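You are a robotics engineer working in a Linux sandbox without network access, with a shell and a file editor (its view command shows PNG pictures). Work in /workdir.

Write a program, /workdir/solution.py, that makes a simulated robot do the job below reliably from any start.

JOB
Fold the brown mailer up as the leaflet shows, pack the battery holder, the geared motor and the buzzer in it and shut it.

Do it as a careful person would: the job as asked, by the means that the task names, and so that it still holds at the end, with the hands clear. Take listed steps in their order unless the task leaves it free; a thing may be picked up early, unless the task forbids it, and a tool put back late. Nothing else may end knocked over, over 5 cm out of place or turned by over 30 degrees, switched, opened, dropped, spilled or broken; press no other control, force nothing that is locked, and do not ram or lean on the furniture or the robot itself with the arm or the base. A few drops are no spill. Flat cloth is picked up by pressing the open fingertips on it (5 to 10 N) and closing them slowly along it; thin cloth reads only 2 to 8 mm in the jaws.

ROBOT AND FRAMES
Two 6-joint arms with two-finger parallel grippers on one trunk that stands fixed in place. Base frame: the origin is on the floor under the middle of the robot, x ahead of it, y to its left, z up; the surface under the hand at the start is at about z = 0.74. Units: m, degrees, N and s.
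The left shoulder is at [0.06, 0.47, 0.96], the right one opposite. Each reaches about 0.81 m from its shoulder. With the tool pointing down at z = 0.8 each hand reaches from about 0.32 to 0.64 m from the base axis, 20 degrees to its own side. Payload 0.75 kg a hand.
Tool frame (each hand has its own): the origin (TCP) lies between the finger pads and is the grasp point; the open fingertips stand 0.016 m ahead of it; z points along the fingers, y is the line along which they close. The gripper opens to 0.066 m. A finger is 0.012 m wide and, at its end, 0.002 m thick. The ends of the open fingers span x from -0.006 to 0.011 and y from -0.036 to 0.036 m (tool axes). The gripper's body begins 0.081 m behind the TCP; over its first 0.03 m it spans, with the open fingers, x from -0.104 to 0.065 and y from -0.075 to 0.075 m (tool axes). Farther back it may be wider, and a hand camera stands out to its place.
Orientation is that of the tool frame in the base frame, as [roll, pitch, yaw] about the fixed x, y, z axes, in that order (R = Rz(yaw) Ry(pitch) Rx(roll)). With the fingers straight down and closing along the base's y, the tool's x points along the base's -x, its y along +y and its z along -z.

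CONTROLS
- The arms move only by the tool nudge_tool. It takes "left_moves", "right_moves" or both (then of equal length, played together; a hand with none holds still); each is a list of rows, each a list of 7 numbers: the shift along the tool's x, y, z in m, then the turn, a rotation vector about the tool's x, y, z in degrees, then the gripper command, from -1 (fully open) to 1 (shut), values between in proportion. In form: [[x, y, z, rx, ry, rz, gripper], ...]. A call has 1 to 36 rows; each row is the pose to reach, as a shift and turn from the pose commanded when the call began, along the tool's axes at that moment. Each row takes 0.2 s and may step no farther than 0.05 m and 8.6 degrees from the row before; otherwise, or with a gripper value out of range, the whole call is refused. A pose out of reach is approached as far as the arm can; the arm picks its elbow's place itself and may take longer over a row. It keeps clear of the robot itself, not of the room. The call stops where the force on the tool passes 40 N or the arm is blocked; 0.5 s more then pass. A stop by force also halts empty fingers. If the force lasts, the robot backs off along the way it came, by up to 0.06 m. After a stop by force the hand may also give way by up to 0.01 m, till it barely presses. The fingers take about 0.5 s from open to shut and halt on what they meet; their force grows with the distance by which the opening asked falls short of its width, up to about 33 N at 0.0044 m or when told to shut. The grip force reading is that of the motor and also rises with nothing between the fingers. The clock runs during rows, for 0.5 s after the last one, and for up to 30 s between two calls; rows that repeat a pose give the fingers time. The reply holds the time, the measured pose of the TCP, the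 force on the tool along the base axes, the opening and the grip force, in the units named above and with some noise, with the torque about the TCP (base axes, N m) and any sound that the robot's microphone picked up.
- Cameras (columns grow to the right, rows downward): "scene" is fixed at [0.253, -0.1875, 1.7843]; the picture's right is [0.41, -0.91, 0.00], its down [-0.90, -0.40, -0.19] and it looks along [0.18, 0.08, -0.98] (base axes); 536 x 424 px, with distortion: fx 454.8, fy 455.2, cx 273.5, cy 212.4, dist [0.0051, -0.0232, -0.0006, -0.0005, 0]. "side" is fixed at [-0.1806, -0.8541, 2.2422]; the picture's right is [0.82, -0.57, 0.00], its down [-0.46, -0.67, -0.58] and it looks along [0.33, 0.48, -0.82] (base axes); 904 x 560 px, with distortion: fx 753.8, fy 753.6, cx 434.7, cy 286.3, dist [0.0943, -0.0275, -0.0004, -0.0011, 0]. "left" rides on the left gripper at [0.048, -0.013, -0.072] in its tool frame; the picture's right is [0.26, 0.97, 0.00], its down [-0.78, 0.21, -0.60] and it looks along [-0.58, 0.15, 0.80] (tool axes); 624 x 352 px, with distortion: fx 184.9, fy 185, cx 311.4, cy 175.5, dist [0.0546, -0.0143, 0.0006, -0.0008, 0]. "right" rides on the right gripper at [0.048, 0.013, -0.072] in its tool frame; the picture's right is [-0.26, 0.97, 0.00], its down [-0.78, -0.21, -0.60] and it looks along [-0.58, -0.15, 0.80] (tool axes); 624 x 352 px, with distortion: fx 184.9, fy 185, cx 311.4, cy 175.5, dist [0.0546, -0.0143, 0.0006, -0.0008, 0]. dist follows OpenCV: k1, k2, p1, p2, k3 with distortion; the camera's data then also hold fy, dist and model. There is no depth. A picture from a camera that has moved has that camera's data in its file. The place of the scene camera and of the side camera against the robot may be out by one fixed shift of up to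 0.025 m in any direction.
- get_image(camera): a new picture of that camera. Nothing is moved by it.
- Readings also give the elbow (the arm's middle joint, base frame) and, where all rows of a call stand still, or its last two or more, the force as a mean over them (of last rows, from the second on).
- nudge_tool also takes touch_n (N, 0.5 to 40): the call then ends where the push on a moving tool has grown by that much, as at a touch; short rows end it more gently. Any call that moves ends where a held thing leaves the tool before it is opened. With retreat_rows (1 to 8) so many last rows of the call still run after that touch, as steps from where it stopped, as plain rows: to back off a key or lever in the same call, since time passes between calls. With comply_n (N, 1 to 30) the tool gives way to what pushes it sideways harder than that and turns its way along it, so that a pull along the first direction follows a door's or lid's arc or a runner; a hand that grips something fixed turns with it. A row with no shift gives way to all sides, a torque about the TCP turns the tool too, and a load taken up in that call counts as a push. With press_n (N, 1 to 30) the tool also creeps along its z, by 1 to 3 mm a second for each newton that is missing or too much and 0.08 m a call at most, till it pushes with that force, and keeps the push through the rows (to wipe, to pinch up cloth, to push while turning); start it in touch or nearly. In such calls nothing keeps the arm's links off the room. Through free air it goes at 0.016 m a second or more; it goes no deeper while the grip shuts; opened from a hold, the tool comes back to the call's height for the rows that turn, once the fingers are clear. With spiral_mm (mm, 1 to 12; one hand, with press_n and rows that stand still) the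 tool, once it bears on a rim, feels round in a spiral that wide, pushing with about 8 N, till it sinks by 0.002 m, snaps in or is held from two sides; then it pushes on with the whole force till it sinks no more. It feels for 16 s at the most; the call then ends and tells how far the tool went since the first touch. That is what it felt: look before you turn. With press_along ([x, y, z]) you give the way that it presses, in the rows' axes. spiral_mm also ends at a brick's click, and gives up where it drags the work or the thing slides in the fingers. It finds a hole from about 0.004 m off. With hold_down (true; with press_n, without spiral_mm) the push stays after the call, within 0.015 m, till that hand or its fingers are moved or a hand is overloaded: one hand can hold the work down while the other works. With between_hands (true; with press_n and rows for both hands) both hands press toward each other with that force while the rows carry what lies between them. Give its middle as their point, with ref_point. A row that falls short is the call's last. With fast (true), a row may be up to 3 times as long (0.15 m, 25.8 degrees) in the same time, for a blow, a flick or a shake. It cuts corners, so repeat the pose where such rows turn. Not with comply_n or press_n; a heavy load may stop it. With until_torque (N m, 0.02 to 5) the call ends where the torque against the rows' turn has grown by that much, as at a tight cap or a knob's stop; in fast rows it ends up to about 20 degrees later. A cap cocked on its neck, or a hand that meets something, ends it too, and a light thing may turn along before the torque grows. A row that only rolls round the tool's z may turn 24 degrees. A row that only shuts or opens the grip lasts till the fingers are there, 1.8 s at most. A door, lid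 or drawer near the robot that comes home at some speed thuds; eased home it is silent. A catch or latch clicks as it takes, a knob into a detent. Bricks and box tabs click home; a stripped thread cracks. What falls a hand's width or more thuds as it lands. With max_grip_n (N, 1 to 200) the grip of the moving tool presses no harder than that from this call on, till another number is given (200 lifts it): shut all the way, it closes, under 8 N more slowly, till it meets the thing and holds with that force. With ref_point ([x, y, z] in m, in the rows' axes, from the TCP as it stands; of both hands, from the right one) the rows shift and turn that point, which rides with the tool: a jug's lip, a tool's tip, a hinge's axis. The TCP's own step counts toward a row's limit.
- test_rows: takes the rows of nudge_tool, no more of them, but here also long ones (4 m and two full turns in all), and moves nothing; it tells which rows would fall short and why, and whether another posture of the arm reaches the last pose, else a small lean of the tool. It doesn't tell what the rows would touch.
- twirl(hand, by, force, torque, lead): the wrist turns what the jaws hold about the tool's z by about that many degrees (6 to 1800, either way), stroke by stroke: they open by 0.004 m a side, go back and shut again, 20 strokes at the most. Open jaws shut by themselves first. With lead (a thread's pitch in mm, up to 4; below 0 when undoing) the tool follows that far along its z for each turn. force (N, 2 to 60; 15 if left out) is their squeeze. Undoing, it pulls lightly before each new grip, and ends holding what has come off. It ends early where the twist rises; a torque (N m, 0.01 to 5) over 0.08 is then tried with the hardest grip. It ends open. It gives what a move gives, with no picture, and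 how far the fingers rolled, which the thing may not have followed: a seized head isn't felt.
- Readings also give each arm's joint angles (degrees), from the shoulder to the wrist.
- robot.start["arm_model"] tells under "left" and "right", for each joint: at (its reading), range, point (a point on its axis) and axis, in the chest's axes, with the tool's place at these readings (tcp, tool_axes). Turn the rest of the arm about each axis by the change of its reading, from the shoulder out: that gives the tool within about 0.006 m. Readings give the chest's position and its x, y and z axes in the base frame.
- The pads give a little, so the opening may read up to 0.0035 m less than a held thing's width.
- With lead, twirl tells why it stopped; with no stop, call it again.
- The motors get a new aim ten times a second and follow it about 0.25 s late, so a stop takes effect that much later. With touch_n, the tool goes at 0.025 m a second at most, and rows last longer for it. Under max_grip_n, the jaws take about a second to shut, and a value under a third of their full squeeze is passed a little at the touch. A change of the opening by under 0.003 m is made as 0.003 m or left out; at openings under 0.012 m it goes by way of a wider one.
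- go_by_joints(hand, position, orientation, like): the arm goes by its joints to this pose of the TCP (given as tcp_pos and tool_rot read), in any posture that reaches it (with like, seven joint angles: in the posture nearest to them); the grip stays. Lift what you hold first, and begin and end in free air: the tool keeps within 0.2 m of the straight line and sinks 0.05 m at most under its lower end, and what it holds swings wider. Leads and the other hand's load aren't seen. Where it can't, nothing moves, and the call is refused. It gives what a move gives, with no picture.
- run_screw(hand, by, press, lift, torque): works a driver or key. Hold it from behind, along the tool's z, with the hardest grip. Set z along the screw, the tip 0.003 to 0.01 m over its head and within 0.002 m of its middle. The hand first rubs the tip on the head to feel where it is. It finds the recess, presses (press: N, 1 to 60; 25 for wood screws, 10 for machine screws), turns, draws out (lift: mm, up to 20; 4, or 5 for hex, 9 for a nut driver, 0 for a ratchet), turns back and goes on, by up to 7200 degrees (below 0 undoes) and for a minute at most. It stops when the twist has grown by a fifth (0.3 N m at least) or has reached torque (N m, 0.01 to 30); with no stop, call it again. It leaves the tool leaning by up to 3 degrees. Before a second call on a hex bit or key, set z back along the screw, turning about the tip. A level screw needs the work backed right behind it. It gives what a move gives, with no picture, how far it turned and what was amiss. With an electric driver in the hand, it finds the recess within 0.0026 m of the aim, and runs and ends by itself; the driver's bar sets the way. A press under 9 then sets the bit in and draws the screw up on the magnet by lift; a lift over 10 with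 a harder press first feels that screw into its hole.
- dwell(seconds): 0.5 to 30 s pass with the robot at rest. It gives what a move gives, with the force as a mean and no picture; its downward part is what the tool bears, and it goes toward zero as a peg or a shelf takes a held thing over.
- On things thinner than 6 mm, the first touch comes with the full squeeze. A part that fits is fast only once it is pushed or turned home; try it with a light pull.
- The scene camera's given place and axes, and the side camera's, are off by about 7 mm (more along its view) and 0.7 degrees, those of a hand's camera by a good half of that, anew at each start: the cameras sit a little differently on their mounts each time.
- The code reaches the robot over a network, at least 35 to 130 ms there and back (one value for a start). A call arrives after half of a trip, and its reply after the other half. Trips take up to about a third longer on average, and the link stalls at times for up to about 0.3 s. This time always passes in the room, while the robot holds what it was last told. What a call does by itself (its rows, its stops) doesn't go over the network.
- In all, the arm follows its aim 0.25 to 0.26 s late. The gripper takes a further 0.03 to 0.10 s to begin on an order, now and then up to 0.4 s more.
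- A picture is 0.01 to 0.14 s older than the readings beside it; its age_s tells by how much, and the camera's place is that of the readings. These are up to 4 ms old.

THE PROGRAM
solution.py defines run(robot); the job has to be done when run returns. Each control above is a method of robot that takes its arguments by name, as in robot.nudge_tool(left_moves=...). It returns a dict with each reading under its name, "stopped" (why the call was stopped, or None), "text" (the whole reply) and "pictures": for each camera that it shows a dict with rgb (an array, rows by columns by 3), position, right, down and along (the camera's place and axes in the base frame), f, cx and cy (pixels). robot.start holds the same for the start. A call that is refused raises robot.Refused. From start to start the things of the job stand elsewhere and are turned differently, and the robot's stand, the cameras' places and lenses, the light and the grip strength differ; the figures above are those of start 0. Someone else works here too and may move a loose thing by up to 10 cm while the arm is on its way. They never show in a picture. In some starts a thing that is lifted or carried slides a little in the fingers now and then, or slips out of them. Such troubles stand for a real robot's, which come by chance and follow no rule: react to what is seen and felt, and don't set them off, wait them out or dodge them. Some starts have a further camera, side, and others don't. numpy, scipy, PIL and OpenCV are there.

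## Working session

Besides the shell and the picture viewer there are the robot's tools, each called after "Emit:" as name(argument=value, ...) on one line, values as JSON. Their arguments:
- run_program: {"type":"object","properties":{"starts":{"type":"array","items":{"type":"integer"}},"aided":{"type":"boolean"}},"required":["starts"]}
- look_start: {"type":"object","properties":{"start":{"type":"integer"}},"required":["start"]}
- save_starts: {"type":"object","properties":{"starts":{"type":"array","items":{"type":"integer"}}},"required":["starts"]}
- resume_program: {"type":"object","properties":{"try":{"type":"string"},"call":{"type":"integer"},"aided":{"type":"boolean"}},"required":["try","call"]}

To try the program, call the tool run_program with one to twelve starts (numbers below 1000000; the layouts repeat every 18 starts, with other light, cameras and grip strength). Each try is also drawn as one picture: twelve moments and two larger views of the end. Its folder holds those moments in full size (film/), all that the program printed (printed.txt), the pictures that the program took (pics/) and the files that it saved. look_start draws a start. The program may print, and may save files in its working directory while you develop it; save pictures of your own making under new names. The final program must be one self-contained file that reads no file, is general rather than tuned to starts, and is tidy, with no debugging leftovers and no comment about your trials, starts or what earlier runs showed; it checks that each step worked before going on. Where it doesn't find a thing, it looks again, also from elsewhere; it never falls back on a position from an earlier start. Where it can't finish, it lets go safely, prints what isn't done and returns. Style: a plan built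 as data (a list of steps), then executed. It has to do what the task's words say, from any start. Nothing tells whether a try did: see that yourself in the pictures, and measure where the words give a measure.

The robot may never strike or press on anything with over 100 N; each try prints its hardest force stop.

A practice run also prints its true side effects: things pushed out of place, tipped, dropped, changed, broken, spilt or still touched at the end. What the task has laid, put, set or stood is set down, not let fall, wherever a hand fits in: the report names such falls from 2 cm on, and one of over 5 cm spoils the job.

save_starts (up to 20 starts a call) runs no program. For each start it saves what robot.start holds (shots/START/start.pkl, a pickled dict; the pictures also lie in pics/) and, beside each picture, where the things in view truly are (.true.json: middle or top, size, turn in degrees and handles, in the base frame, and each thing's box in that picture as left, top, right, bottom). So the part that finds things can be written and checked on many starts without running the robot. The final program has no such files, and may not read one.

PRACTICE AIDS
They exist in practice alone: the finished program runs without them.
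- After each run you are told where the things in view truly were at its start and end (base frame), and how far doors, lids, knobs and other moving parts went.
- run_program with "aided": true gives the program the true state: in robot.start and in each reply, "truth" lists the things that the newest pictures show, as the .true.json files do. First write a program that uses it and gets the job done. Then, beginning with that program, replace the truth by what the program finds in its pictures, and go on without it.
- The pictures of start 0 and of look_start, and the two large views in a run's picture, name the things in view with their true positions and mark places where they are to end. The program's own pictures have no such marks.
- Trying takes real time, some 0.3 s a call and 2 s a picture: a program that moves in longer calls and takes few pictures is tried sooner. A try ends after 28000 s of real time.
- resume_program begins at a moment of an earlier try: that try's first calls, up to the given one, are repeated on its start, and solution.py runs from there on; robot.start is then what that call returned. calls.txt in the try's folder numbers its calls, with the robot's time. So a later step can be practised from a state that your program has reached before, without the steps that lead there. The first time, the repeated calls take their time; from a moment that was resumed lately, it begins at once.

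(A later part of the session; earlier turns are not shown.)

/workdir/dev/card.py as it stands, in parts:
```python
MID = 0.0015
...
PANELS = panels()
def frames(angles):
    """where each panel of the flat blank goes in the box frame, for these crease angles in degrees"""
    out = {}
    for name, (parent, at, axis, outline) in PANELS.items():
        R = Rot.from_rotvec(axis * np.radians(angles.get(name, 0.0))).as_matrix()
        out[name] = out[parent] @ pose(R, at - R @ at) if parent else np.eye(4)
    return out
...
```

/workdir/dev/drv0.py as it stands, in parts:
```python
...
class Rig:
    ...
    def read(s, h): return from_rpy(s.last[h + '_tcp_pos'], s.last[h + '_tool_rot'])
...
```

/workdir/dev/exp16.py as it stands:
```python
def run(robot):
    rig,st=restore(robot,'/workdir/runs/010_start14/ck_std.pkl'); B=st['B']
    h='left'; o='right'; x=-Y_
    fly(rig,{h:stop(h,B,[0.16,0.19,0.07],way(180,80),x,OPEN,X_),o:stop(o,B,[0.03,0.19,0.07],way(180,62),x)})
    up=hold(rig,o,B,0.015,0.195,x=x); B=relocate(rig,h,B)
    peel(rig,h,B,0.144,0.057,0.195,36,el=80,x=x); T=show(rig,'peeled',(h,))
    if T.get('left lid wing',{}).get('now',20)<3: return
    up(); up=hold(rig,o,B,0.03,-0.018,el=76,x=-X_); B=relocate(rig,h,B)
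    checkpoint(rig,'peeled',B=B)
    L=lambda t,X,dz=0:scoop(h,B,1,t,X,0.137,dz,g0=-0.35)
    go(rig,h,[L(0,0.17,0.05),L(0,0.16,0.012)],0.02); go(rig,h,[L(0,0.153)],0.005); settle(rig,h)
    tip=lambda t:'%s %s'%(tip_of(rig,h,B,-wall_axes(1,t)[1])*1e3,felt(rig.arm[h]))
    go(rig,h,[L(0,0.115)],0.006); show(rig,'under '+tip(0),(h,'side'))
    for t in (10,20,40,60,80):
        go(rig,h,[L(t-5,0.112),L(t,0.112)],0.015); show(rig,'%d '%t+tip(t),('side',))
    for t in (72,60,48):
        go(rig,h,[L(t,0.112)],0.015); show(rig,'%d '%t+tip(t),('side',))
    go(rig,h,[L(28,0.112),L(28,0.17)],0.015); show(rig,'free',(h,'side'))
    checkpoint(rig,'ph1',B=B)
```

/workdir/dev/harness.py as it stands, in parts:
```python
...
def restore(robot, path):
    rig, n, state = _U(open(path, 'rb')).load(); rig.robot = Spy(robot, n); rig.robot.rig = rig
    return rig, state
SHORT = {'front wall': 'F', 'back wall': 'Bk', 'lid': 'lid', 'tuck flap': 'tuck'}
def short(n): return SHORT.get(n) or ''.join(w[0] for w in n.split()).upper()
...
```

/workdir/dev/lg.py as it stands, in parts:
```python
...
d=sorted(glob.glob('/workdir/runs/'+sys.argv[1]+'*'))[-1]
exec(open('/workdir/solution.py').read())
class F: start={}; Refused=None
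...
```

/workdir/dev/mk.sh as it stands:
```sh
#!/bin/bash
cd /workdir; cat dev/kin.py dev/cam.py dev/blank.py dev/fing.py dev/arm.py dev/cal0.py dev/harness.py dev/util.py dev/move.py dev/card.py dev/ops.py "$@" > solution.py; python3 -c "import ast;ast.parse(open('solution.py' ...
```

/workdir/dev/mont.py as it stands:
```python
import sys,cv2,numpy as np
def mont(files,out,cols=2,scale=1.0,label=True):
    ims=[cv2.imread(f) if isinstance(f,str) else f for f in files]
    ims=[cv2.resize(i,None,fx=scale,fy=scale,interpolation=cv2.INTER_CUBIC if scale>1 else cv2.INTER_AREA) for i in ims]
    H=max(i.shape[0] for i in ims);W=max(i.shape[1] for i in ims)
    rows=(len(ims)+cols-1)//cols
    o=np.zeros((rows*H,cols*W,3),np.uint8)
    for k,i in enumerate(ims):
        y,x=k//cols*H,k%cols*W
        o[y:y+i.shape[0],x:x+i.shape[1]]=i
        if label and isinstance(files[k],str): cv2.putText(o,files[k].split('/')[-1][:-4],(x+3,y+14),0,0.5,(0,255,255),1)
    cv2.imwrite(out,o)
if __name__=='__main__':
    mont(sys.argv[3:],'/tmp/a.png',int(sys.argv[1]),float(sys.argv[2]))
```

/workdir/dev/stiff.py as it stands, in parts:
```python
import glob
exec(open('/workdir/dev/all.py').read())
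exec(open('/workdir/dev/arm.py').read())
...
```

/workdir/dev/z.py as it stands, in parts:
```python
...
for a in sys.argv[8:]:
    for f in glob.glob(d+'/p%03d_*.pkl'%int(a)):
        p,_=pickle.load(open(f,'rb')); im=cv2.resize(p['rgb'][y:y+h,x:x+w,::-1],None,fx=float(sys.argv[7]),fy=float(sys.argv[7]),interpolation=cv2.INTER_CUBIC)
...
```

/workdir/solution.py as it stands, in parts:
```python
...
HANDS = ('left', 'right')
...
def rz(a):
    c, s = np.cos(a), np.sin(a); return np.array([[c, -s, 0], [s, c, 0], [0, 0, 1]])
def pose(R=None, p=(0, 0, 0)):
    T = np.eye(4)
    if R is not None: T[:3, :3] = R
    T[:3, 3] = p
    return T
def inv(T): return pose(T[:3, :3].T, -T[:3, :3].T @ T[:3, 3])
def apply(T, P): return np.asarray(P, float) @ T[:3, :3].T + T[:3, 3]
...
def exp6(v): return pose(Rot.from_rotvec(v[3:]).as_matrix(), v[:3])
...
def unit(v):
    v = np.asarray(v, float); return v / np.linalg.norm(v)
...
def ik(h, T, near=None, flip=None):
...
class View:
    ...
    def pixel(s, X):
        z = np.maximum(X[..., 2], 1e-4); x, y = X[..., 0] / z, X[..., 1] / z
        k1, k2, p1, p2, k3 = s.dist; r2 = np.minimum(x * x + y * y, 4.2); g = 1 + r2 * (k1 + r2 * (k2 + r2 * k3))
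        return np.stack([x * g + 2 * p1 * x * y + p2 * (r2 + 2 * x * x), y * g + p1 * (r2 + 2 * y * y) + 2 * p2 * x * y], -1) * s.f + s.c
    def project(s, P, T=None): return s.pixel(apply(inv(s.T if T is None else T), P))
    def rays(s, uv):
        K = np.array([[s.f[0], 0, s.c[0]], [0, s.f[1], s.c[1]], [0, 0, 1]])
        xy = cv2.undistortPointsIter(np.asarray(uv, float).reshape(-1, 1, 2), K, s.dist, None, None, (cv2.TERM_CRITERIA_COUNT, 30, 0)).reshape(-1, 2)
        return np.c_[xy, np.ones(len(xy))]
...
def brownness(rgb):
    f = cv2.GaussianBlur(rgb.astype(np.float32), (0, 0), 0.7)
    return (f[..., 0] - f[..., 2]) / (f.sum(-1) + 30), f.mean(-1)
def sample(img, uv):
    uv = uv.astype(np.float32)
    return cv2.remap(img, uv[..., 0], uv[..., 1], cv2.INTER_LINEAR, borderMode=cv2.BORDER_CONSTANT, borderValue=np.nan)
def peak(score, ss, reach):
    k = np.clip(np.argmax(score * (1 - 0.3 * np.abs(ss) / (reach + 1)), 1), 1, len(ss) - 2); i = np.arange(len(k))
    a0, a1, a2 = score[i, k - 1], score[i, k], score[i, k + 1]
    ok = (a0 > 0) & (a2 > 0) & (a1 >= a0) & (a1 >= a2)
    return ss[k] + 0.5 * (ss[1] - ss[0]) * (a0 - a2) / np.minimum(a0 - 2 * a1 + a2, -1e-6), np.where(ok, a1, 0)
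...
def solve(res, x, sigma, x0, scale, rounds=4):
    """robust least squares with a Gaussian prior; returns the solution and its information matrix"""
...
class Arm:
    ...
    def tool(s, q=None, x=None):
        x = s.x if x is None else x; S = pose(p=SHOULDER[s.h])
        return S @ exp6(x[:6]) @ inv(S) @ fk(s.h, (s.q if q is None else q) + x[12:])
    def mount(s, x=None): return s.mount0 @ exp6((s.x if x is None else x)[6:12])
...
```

Emit:
resume_program(try="010_start14", call=47, aided=true)

```text
start 14: the program ran to its end; ended at 150 s after 51 calls; force stops 0; side effects: homework box is still touched; picture: runs/024_start14/film.png
truly, at the start (base frame, m): brown mailer middle [0.309, -0.025, 0.741], turned -104.0 degrees; battery holder middle [0.396, 0.338, 0.749], turned 33.0 degrees; brown mailer inside top [0.313, -0.026, 0.743], turned -104.0 degrees; geared motor middle [0.352, -0.459, 0.749], turned 122.0 degrees; buzzer middle [0.489, -0.262, 0.748], turned 80.0 degrees; brown mailer left outer wall middle [0.341, 0.104, 0.741], turned to -0.0 degrees (shut 90.0, open 0.0); brown mailer left back ear middle [0.428, 0.071, 0.741], turned to 0.0 degrees (shut 90.0, open 0.0); brown mailer left wall top middle [0.35, 0.14, 0.741], turned to 0.0 degrees (shut 90.0, open 0.0); brown mailer left front ear middle [0.25, 0.115, 0.741], turned to -0.0 degrees (shut 90.0, open 0.0); brown mailer right back ear middle [0.368, -0.165, 0.741], turned to 0.0 degrees (shut 90.0, open 0.0); brown mailer back wall middle [0.399, -0.047, 0.741], turned to -0.0 degrees (shut 90.0, open 0.0); brown mailer left inner wall middle [0.359, 0.176, 0.741], turned to 0.0 degrees (shut 90.0, open 0.0); brown mailer right lid wing middle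 [0.461, -0.179, 0.741], turned to 0.0 degrees (shut 90.0, open 0.0); brown mailer right inner wall middle [0.259, -0.225, 0.741], turned to 0.0 degrees (shut 90.0, open 0.0); brown mailer front wall middle [0.219, -0.002, 0.741], turned to 0.0 degrees (shut 90.0, open 0.0); brown mailer right wall top middle [0.268, -0.189, 0.741], turned to 0.0 degrees (shut 90.0, open 0.0)
truly, at the end (base frame, m): brown mailer middle [0.329, -0.003, 0.741], turned -93.0 degrees; battery holder middle [0.421, 0.413, 0.749], turned 35.0 degrees; brown mailer inside top [0.333, -0.003, 0.743], turned -93.0 degrees; geared motor middle [0.352, -0.459, 0.749], turned 122.0 degrees; buzzer middle [0.489, -0.262, 0.748], turned 80.0 degrees; brown mailer left lid wing middle [0.503, 0.099, 0.804], turned to 13.0 degrees (shut 90.0, open 0.0); brown mailer front wall middle [0.236, 0.002, 0.742], turned to 0.0 degrees (shut 90.0, open 0.0); brown mailer right outer wall middle [0.321, -0.135, 0.742], turned to 0.0 degrees (shut 90.0, open 0.0); brown mailer right front ear middle [0.23, -0.119, 0.742], turned to 0.0 degrees (shut 90.0, open 0.0); brown mailer back wall middle [0.418, -0.008, 0.757], turned to 26.8 degrees (shut 90.0, open 0.0); brown mailer left back ear middle [0.424, 0.113, 0.756], turned to 0.0 degrees (shut 90.0, open 0.0); brown mailer right wall top middle [0.319, -0.173, 0.742], turned to 0.1 degrees (shut 90.0, open 0.0); brown mailer right back ear middle [0.41, -0.129, 0.756], turned to 0.0 degrees (shut 90.0, open 0.0); brown mailer right inner wall middle [0.317, -0.209, 0.742], turned to -0.0 degrees (shut 90.0, open 0.0); brown mailer left outer wall middle [0.336, 0.129, 0.741], turned to -0.0 degrees (shut 90.0, open 0.0); brown mailer left front ear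 middle [0.244, 0.123, 0.742], turned to 0.0 degrees (shut 90.0, open 0.0)
truly, parts that move: brown mailer left outer wall turns from 90 (shut) to 0 (open) degrees: -0 at the start, -0 to -0 on the way, -0 at the end; brown mailer left back ear turns from 90 (shut) to 0 (open) degrees: 0 at the start, 0 to 0 on the way, 0 at the end; brown mailer left wall top turns from 90 (shut) to 0 (open) degrees: 0 at the start, 0 to 0 on the way, 0 at the end; brown mailer left front ear turns from 90 (shut) to 0 (open) degrees: -0 at the start, -0 to -0 on the way, 0 at the end; brown mailer right back ear turns from 90 (shut) to 0 (open) degrees: 0 at the start, 0 to 0 on the way, 0 at the end; brown mailer back wall turns from 90 (shut) to 0 (open) degrees: -0 at the start, -0 to 67.5 on the way, 26.8 at the end; brown mailer left inner wall turns from 90 (shut) to 0 (open) degrees: 0 at the start, 0 to 0 on the way, -0 at the end; brown mailer right lid wing turns from 90 (shut) to 0 (open) degrees: 0 at the start, 0 to 0 on the way, 0 at the end
reloc [-0.3  0.6] -0.47 58 52
  anchor [144.1 194.9   0.6] [143.1 195.3   0.3] [-6.4 -6.2  4.2]
  anchor [143.1 195.3   0.6] [143.  195.    4.2] [  1.9 -13.   -4.1]
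[58]   peel 9 [142.6 195.3   7.8] [-4.8 -7.6  2.5]: M[0.328, -0.003, 0.742] -93.0 t0 LLW=7.3
[60]   peel 18 [139.1 195.   22. ] [  5.4 -15.   -9.3]: M[0.328, -0.003, 0.742] -93.0 t0 LLW=21.7
[62]   peel 27 [137.4 195.3  25.9] [-0.6 -9.9 -4. ]: M[0.328, -0.003, 0.742] -93.0 t0 LLW=25.8
[64]   peel 36 [134.8 195.2  30.9] [-0.2 -9.7 -3.5]: M[0.328, -0.003, 0.742] -93.0 t0 LLW=31.3
[66] peeled: M[0.328, -0.003, 0.742] -93.0 t0 LLW=10.8
reloc [ 0.9 -0. ] -0.19 57 47
CHECKPOINT peeled call 70
[79] under [124.3 204.2   2. ] [ 0.1 -3.5 -0.9]: M[0.329, -0.003, 0.741] -93.0 t0 LLW=14.5
[81] 10 [114.7 194.5  14.4] [-8.   6.3 12.5]: M[0.329, -0.003, 0.741] -93.0 t0 Bk=1.0 LLW=27.5 tuck=-2.6
[83] 20 [115.1 188.   38.4] [-8.2  6.8 10.4]: M[0.329, -0.003, 0.741] -93.0 t0 Bk=9.6 LLW=25.2 lid=4.7 tuck=-1.0
[85] 40 [116.  166.6  79.7] [-4.6  2.9  7.1]: M[0.329, -0.003, 0.741] -93.0 t0 Bk=27.2 LLW=27.5 lid=8.0 tuck=-1.0
[87] 60 [117.8 132.8 113. ] [-4.8  2.4  6. ]: M[0.329, -0.003, 0.741] -93.0 t0 Bk=47.5 LLW=27.5 lid=8.0 tuck=-1.0
[89] 80 [118.7  90.5 131.3] [-4.2  1.1  6.7]: M[0.329, -0.003, 0.741] -93.0 t0 Bk=67.5 LLW=26.8 lid=8.0 tuck=-1.0
[91] 72 [117.4 108.3 128.4] [-2.2 -0.4  4.5]: M[0.329, -0.003, 0.741] -93.0 t0 Bk=62.1 LLW=22.8 lid=6.1 tuck=-1.0
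[93] 60 [115.7 132.6 117.2] [-2.4  0.8  2.9]: M[0.329, -0.003, 0.741] -93.0 t0 Bk=52.5 LLW=19.6 lid=4.7 tuck=-1.0
[95] 48 [114.3 153.9  99.6] [-0.9 -0.   1.9]: M[0.329, -0.003, 0.741] -93.0 t0 Bk=42.4 LLW=17.7 lid=3.1 tuck=-1.0
[98] free: M[0.329, -0.003, 0.741] -93.0 t0 Bk=26.8 LLW=13.0
CHECKPOINT ph1 call 98
```

```bash
cd /workdir
cat > dev/track.py <<'E'
NAMES = list(PANELS); HINGES = NAMES[1:]
def lineage(name): return [name] + lineage(PANELS[name][0]) if name != 'base' else []
CARRIES = np.array([[j in lineage(n) for j in HINGES] for n in NAMES])
def card_marks(step=0.005):
    """points along the panels' outlines and dark lines: panel, place in the flat blank, normal, and the crease that a line marks"""
    out = []
    def add(name, a, b, line):
        n = int(np.linalg.norm(b - a) / step); t = unit(b - a)
        out.extend((NAMES.index(name), *(a + (b - a) * (k + 0.5) / n), t[1], -t[0], line) for k in range(n))
    for name, (parent, at, axis, outline) in PANELS.items():
        for a, b in zip(outline, np.roll(outline, -1, 0)): add(name, a, b, -1)
        if parent and 'top' not in name and 'inner' not in name:
            ends = outline[np.abs(np.cross(np.c_[outline, 0 * outline[:, 0] + MID] - at, axis)[:, 2]) < 1e-4]; a, b = ends[0], ends[-1]
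            add(name, a + (b - a) * (0.36 if 'outer' in name else 0.06), b + (a - b) * (0.36 if 'outer' in name else 0.06), NAMES.index(name))
    for x in (-0.0905, 0.0905):
        for y in (-0.041, 0.021): add('base', np.array([x, y]), np.array([x, y + 0.0201]), 0)
    out = np.array(out); tab = (np.abs(out[:, 1]) > 0.239) & (np.abs(out[:, 2]) > 0.018); out = out[~tab]
    return out[:, 0].astype(int), out[:, 1:3], out[:, 3:5], out[:, 5].astype(int)
MARKS = card_marks()
LABEL = np.full((700, 700), -1, np.int16)
for i, name in enumerate(NAMES): cv2.fillPoly(LABEL, [np.round((PANELS[name][3] * 1e3 + 350) * 8).astype(np.int32)], i, shift=3)
def cast(F, eye, D):
    """the nearest panel along each ray, and how many ray lengths away it is"""
    first = np.full(len(D), -1); near = np.full(len(D), np.inf)
    for i, T in enumerate(F):
        o = (eye - T[:3, 3]) @ T[:3, :3]; d = D @ T[:3, :3]; t = (MID - o[2]) / (d[:, 2] + 1e-12)
        k = np.clip(np.round((o[:2] + t[:, None] * d[:, :2]) * 1e3 + 350), 0, 699).astype(int)
        hit = (LABEL[k[:, 1], k[:, 0]] == i) & (t > 0) & (t < near); first[hit] = i; near[hit] = t[hit]
    return first, near
def placed(B, angles): return np.array([B @ T for T in frames(angles).values()])
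def moved(F, panel, p): return np.einsum('nij,nj->ni', F[panel, :3, :3], p) + F[panel, :3, 3]
def find_card(v, T, F, angles, reach):
    """seeks each visible mark of the card near its expected pixel; T is the camera's pose"""
    if not hasattr(v, 'feat'): v.feat = brownness(v.rgb)
    br, lum = v.feat; panel, p, normal, line = MARKS; eye = T[:3, 3]; zero = 0 * p[:, 0]
    e = np.einsum('nji,nj->ni', F[panel, :3, :3], eye - F[panel, :3, 3]) - np.c_[p, zero + MID]
    far = ((e[:, :2] * normal).sum(1) > 0) & (line < 0)
    p = np.c_[p, np.where((e[:, 2] > 0) != far, 2 * MID, 0)]; P = moved(F, panel, p); X = apply(inv(T), P); uv = v.pixel(X)
    flat_line = np.array([abs(angles.get(n, 0)) < 12 for n in NAMES] + [True])[line] & ((line < 0) | (e[:, 2] > 0))
    ok = flat_line & (X[:, 2] > 0.02) & (np.hypot(X[:, 0], X[:, 1]) < 2.0 * X[:, 2]) & (uv > 4).all(1) & (uv < [v.w - 5, v.h - 5]).all(1)
    ok &= np.abs(e[:, 2]) > 0.1 * np.linalg.norm(e, axis=1)
    if not ok.any(): return None
    panel, p, normal, line, P, uv = (a[ok] for a in (panel, p, normal, line, P, uv)); zero = 0 * p[:, 0]
    t = v.project(moved(F, panel, p + 0.001 * np.c_[-normal[:, 1], normal[:, 0], zero]), T) - uv; t /= np.linalg.norm(t, axis=1)[:, None] + 1e-9
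    n = np.c_[t[:, 1], -t[:, 0]]; mm = (n * (v.project(moved(F, panel, p + 0.001 * np.c_[normal, zero]), T) - uv)).sum(1); n *= np.sign(mm)[:, None]
    scale = v.f[0] * 0.001 / np.linalg.norm(P - eye, axis=1); off = (2.5 + 2.5 * scale)[:, None] * n
    (inside, _), (outside, depth) = (cast(F, eye, v.rays(uv + k * off) @ T[:3, :3].T) for k in (-1, 1))
    bent = np.abs((F[panel, :3, 2] * F[outside, :3, 2]).sum(1)) < 0.9
    is_line, is_rim = (line >= 0) & (outside >= 0) & ~bent, (line < 0) & (outside < 0)
    is_step = (line < 0) & (outside >= 0) & bent & (depth > apply(inv(T), P)[:, 2] + 0.012)
    reach = max(reach * np.median(scale), 2.0); ss = np.arange(-round(reach), round(reach) + 0.01, 0.5); N, Tn = n[:, None], t[:, None]; G = uv[:, None] + ss[None, :, None] * N
    floor = 0.3 * np.percentile(lum, 85); brown = 0.55 * np.percentile(br, 97)
    L = lambda G: (sample(lum, G) + sample(lum, G + 2 * Tn) + sample(lum, G - 2 * Tn)) / 3
    rim = np.where(np.minimum(sample(lum, G - 3.5 * N), sample(lum, G + 3.5 * N)) > floor, sample(br, G - 1.5 * N) - sample(br, G + 1.5 * N), -1) / 0.05
    W = np.clip(4 * np.abs(mm), 2.5, 12)[:, None, None] * N
    la, lb, lc = L(G - W), L(G + W), (L(G) + L(G + 0.2 * W) + L(G - 0.2 * W)) / 3
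    on_card = (np.minimum(la, lb) > floor) & (np.minimum(sample(br, G - W), sample(br, G + W)) > brown)
    ridge = np.where(on_card & (np.abs(la - lb) < 0.2 * la) & (np.abs(mm) > 0.35)[:, None], 1 - 2 * lc / (la + lb + 1), -1) / 0.035
    step = np.where(on_card, np.abs(np.log((L(G - 1.5 * N) + 1) / (L(G + 1.5 * N) + 1))), -1) / 0.08
    score = np.where(is_line[:, None], ridge, np.where(is_rim[:, None], rim, step))
    d, height = peak(np.where(np.isfinite(score), score, -1), ss, reach)
    seen = (inside == panel) & (is_line | is_rim | is_step); ok = seen & (height > 1)
    lit = seen & (sample(lum, (uv - off)[None])[0] > floor) & (sample(lum, (uv + off)[None])[0] > floor)
    return dict(panel=panel[ok], p=p[ok], n=n[ok], uv=(uv + d[:, None] * n)[ok], sigma=np.hypot(0.5, np.where(is_step, 1.2, 0.3) * scale)[ok], reach=reach, expected=np.bincount(panel[lit], minlength=len(NAMES)))
def fit_card(views, B, angles, loose=None, reaches=(14, 9, 6, 4, 3), place=(0.01, 0.04), shake=(0.0007, 0.005)):
    """fits the box's place and its crease angles to the pictures; loose gives the spread, in degrees, of the uncertain creases"""
    a0 = np.array([angles.get(j, 0.0) for j in HINGES]); H = len(HINGES)
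    sigma = np.r_[place[0], place[0], place[1], np.radians([(loose or {}).get(j, 1.5 if abs(angles.get(j, 0)) > 3 else 0.3) for j in HINGES]), np.tile(np.repeat(shake, 3), len(views))]
    x = np.zeros(len(sigma)); W = 1 / sigma ** 2
    def state(x):
        Bx = B @ pose(rz(x[2]), [x[0], x[1], 0]); ax = dict(zip(HINGES, a0 + np.degrees(x[3:3 + H])))
        return Bx, ax, placed(Bx, ax), [B @ exp6(d) @ inv(B) @ v.T for v, d in zip(views, x[3 + H:].reshape(-1, 6))]
    for reach in reaches:
        Bx, ax, F, cams = state(x); found = [find_card(v, T, F, ax, reach) for v, T in zip(views, cams)]
        for it in range(3):
            Bx, ax, F, cams = state(x); info = np.zeros((len(x), len(x))); grad = np.zeros(len(x)); good = np.zeros(len(NAMES), int); expected = 0 * good
            axes = np.array([F[i + 1, :3, :3] @ PANELS[j][2] for i, j in enumerate(HINGES)]); pins = np.array([apply(F[i + 1], PANELS[j][1]) for i, j in enumerate(HINGES)])
            for k, (v, T, f) in enumerate(zip(views, cams, found)):
                if f is None: continue
                P = moved(F, f['panel'], f['p']); miss = lambda P: ((v.project(P, T) - f['uv']) * f['n']).sum(1); r = miss(P)
                g = np.stack([(miss(P + e) - r) / 1e-5 for e in 1e-5 * np.eye(3)], 1); J = np.zeros((len(P), len(x)))
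                J[:, :2] = g @ B[:3, :2]; J[:, 2] = np.cross(P - Bx[:3, 3], g)[:, 2]
                J[:, 3:3 + H] = (np.cross(P[:, None] - pins, g[:, None]) * axes).sum(2) * CARRIES[f['panel']]
                J[:, 3 + H + 6 * k:9 + H + 6 * k] = -np.c_[g @ B[:3, :3], np.cross(P - B[:3, 3], g) @ B[:3, :3]]
                s = np.maximum(f['sigma'], f['reach'] / 5); w = 1 / (1 + (r / s) ** 2) / s ** 2 / 3
                info += J.T @ (J * w[:, None]); grad += J.T @ (w * r)
                good += np.bincount(f['panel'][np.abs(r) < 2.2 * f['sigma']], minlength=len(NAMES)); expected += f['expected']
            x = x - np.linalg.solve(info + np.diag(W), grad + W * x)
    Bx, ax, F, cams = state(x); spread = np.sqrt(np.diag(np.linalg.inv(info + np.diag(W))))
    return dict(B=Bx, angles=ax, cams=cams, found=found, good=dict(zip(NAMES, good)), expected=dict(zip(NAMES, expected)), shift=x[:3], place=spread[:3], spread=dict(zip(HINGES, np.degrees(spread[3:]))), info=info)
E
sed -i 's#dev/card.py dev/ops.py#dev/card.py dev/track.py dev/ops.py#' dev/mk.sh; dev/mk.sh dev/exp16.py
cat > dev/tt.py <<'E'
# usage: tt.py RUN ck calls... : fit the card in saved pictures, from the true angles + noise; draws /tmp/a.png
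import sys,glob,os,time;sys.path.insert(0,'/workdir/dev')
from mont import mont
exec(open('/workdir/solution.py').read())
class F_: start={}; Refused=None
d=sorted(glob.glob('/workdir/runs/'+sys.argv[1]+'*'))[-1]
rig,st=restore(F_(),glob.glob('/workdir/runs/'+sys.argv[2])[0]); B=st['B']; ims=[]
def load(n):
    f=glob.glob(d+'/p%03d_*.pkl'%n)[0]; cam=f.split('_')[-1][:-4]; p,tr=pickle.load(open(f,'rb')); v=View(p)
    if cam in HANDS:
        a=rig.arm[cam]; v.q=ik(cam,v.given@inv(a.mount0),a.q); v.T=a.tool(v.q)@a.mount()
    return v,true_angles({t['name'].replace('brown mailer ',''):t for t in tr or []})
ang=dict(st.get('angles',{}))
for arg in sys.argv[3:]:
    vs=[]
    for n in arg.split('+'):
        v,a=load(int(n)); vs.append(v); ang.update(a)
    loose={j:8 for j in ang if abs(ang[j])>3}; t0=time.time()
    f=fit_card(vs,B,{j:a+(4 if j in loose else 0) for j,a in ang.items()},loose)
    print(arg,'shift',f['shift']*[1e3,1e3,57.3],f['place']*[1e3,1e3,57.3],'good',sum(f['good'].values()),sum(f['expected'].values()),' '.join('%s %.1f/%.1f~%.1f'%(j,f['angles'][j],ang[j],f['spread'][j]) for j in loose),'%.1fs'%(time.time()-t0))
    for v,T,g in zip(vs,f['cams'],f['found']): ims.append(overlay(v,T,placed(f['B'],f['angles']),g))
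if os.path.exists('/tmp/a.png'): os.remove('/tmp/a.png')
mont(ims,'/tmp/a.png',2,1.0)
E
cat >> dev/harness.py <<'E'
def true_angles(T):
    ren={'front wall':'front','back wall':'back','tuck flap':'tuck'}
    return {ren.get(n,n.replace(' wall top',' top').replace(' wall','').replace(' lid wing',' wing')):t['now'] for n,t in T.items() if 'now' in t}
def overlay(v,T,F,g):
    im=v.rgb[...,::-1].copy()
    for i,n in enumerate(NAMES):
        O=PANELS[n][3]; O=np.concatenate([np.linspace(a,b,8) for a,b in zip(O,np.roll(O,-1,0))]); X=apply(inv(T)@F[i],np.c_[O,0*O[:,0]+MID]); uv=v.pixel(X); ok=(X[:,2]>0.01)&(np.hypot(X[:,0],X[:,1])<2.05*X[:,2])
        for k in range(len(O)-1):
            if ok[k] and ok[k+1]: cv2.line(im,tuple((uv[k]*8).astype(int).tolist()),tuple((uv[k+1]*8).astype(int).tolist()),(255,0,0),1,cv2.LINE_AA,3)
    if g:
        r=((v.project(moved(F,g['panel'],g['p']),T)-g['uv'])*g['n']).sum(1)
        for u,e,s in zip(g['uv'],r,g['sigma']): cv2.circle(im,tuple(u.round().astype(int).tolist()),1,(0,255,0) if abs(e)<2.2*s else (0,0,255),-1)
    if im.shape[1]!=624:
        c=v.project(F[0][:3,3][None]+[0,0,0.03],T)[0]; im=cv2.warpAffine(im,np.array([[.6,0,c[0]-187],[0,.6,c[1]-115]]),(624,352),flags=cv2.WARP_INVERSE_MAP|cv2.INTER_CUBIC)
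    return im
E
dev/mk.sh dev/exp16.py; python3 dev/tt.py 024 024*/ck_peeled.pkl 66 70 78 97
```

```text
66 shift [ 0.2 -0.5 -0. ] [1.4 0.9 0.4] good 41 71 left wing 15.3/10.8~3.1 0.1s
70 shift [-0.4 -0.4  0. ] [1.2 0.8 0.4] good 40 82 left wing 15.2/10.8~2.7 0.1s
78 shift [ 2.5 -0.6  0.2] [2.6 1.6 0.6] good 54 74 left wing 15.4/14.0~1.2 0.0s
97 shift [ 4.   1.4 -0.2] [2.6 2.9 0.9] good 49 112 left wing 14.5/13.0~2.5 back 26.8/26.8~0.5 0.0s
```

View /tmp/a.png

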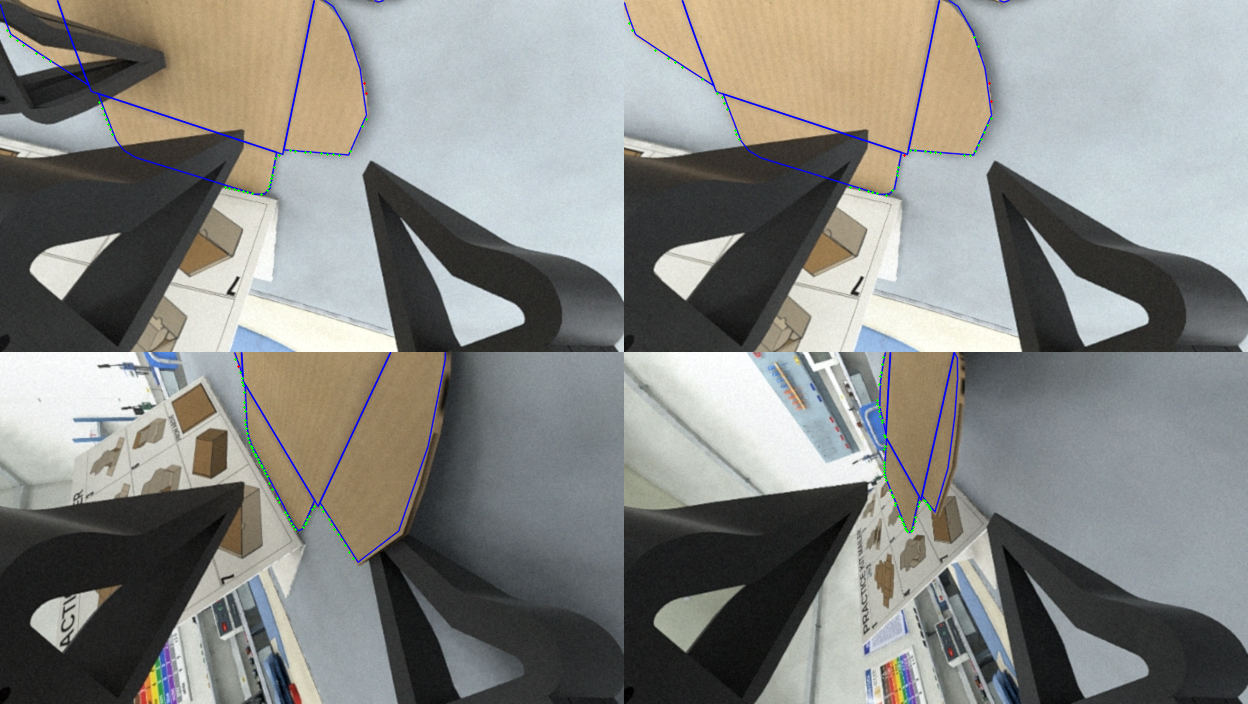

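```bash
cd /workdir; ls dev; wc -l dev/*.py
```

```text
all.py
arm.py
blank.py
cal0.py
cam.py
card.py
drv0.py
dry.py
exp1.py
exp10.py
exp11.py
exp12.py
exp13.py
exp14.py
exp15.py
exp16.py
exp2.py
exp3.py
exp4.py
exp5.py
exp6.py
exp7.py
exp8.py
exp9.py
fing.py
fiterr.py
harness.py
kin.py
lay.py
lg.py
mk.sh
mont.py
move.py
ops.py
ops0.py
ortho.py
regall.py
stiff.py
track.py
tt.py
util.py
v.py
z.py
    6 dev/all.py
  109 dev/arm.py
   62 dev/blank.py
   40 dev/cal0.py
   22 dev/cam.py
   30 dev/card.py
   40 dev/drv0.py
   27 dev/dry.py
   32 dev/exp1.py
   16 dev/exp10.py
   30 dev/exp11.py
   22 dev/exp12.py
   25 dev/exp13.py
   15 dev/exp14.py
   12 dev/exp15.py
   19 dev/exp16.py
   30 dev/exp2.py
   22 dev/exp3.py
   23 dev/exp4.py
   26 dev/exp5.py
   21 dev/exp6.py
   17 dev/exp7.py
   14 dev/exp8.py
   15 dev/exp9.py
   29 dev/fing.py
   38 dev/fiterr.py
   53 dev/harness.py
   51 dev/kin.py
   16 dev/lay.py
   14 dev/lg.py
   14 dev/mont.py
   92 dev/move.py
   29 dev/ops.py
   70 dev/ops0.py
   31 dev/ortho.py
   17 dev/regall.py
   27 dev/stiff.py
   90 dev/track.py
   23 dev/tt.py
    7 dev/util.py
   18 dev/v.py
   10 dev/z.py
 1304 total
```

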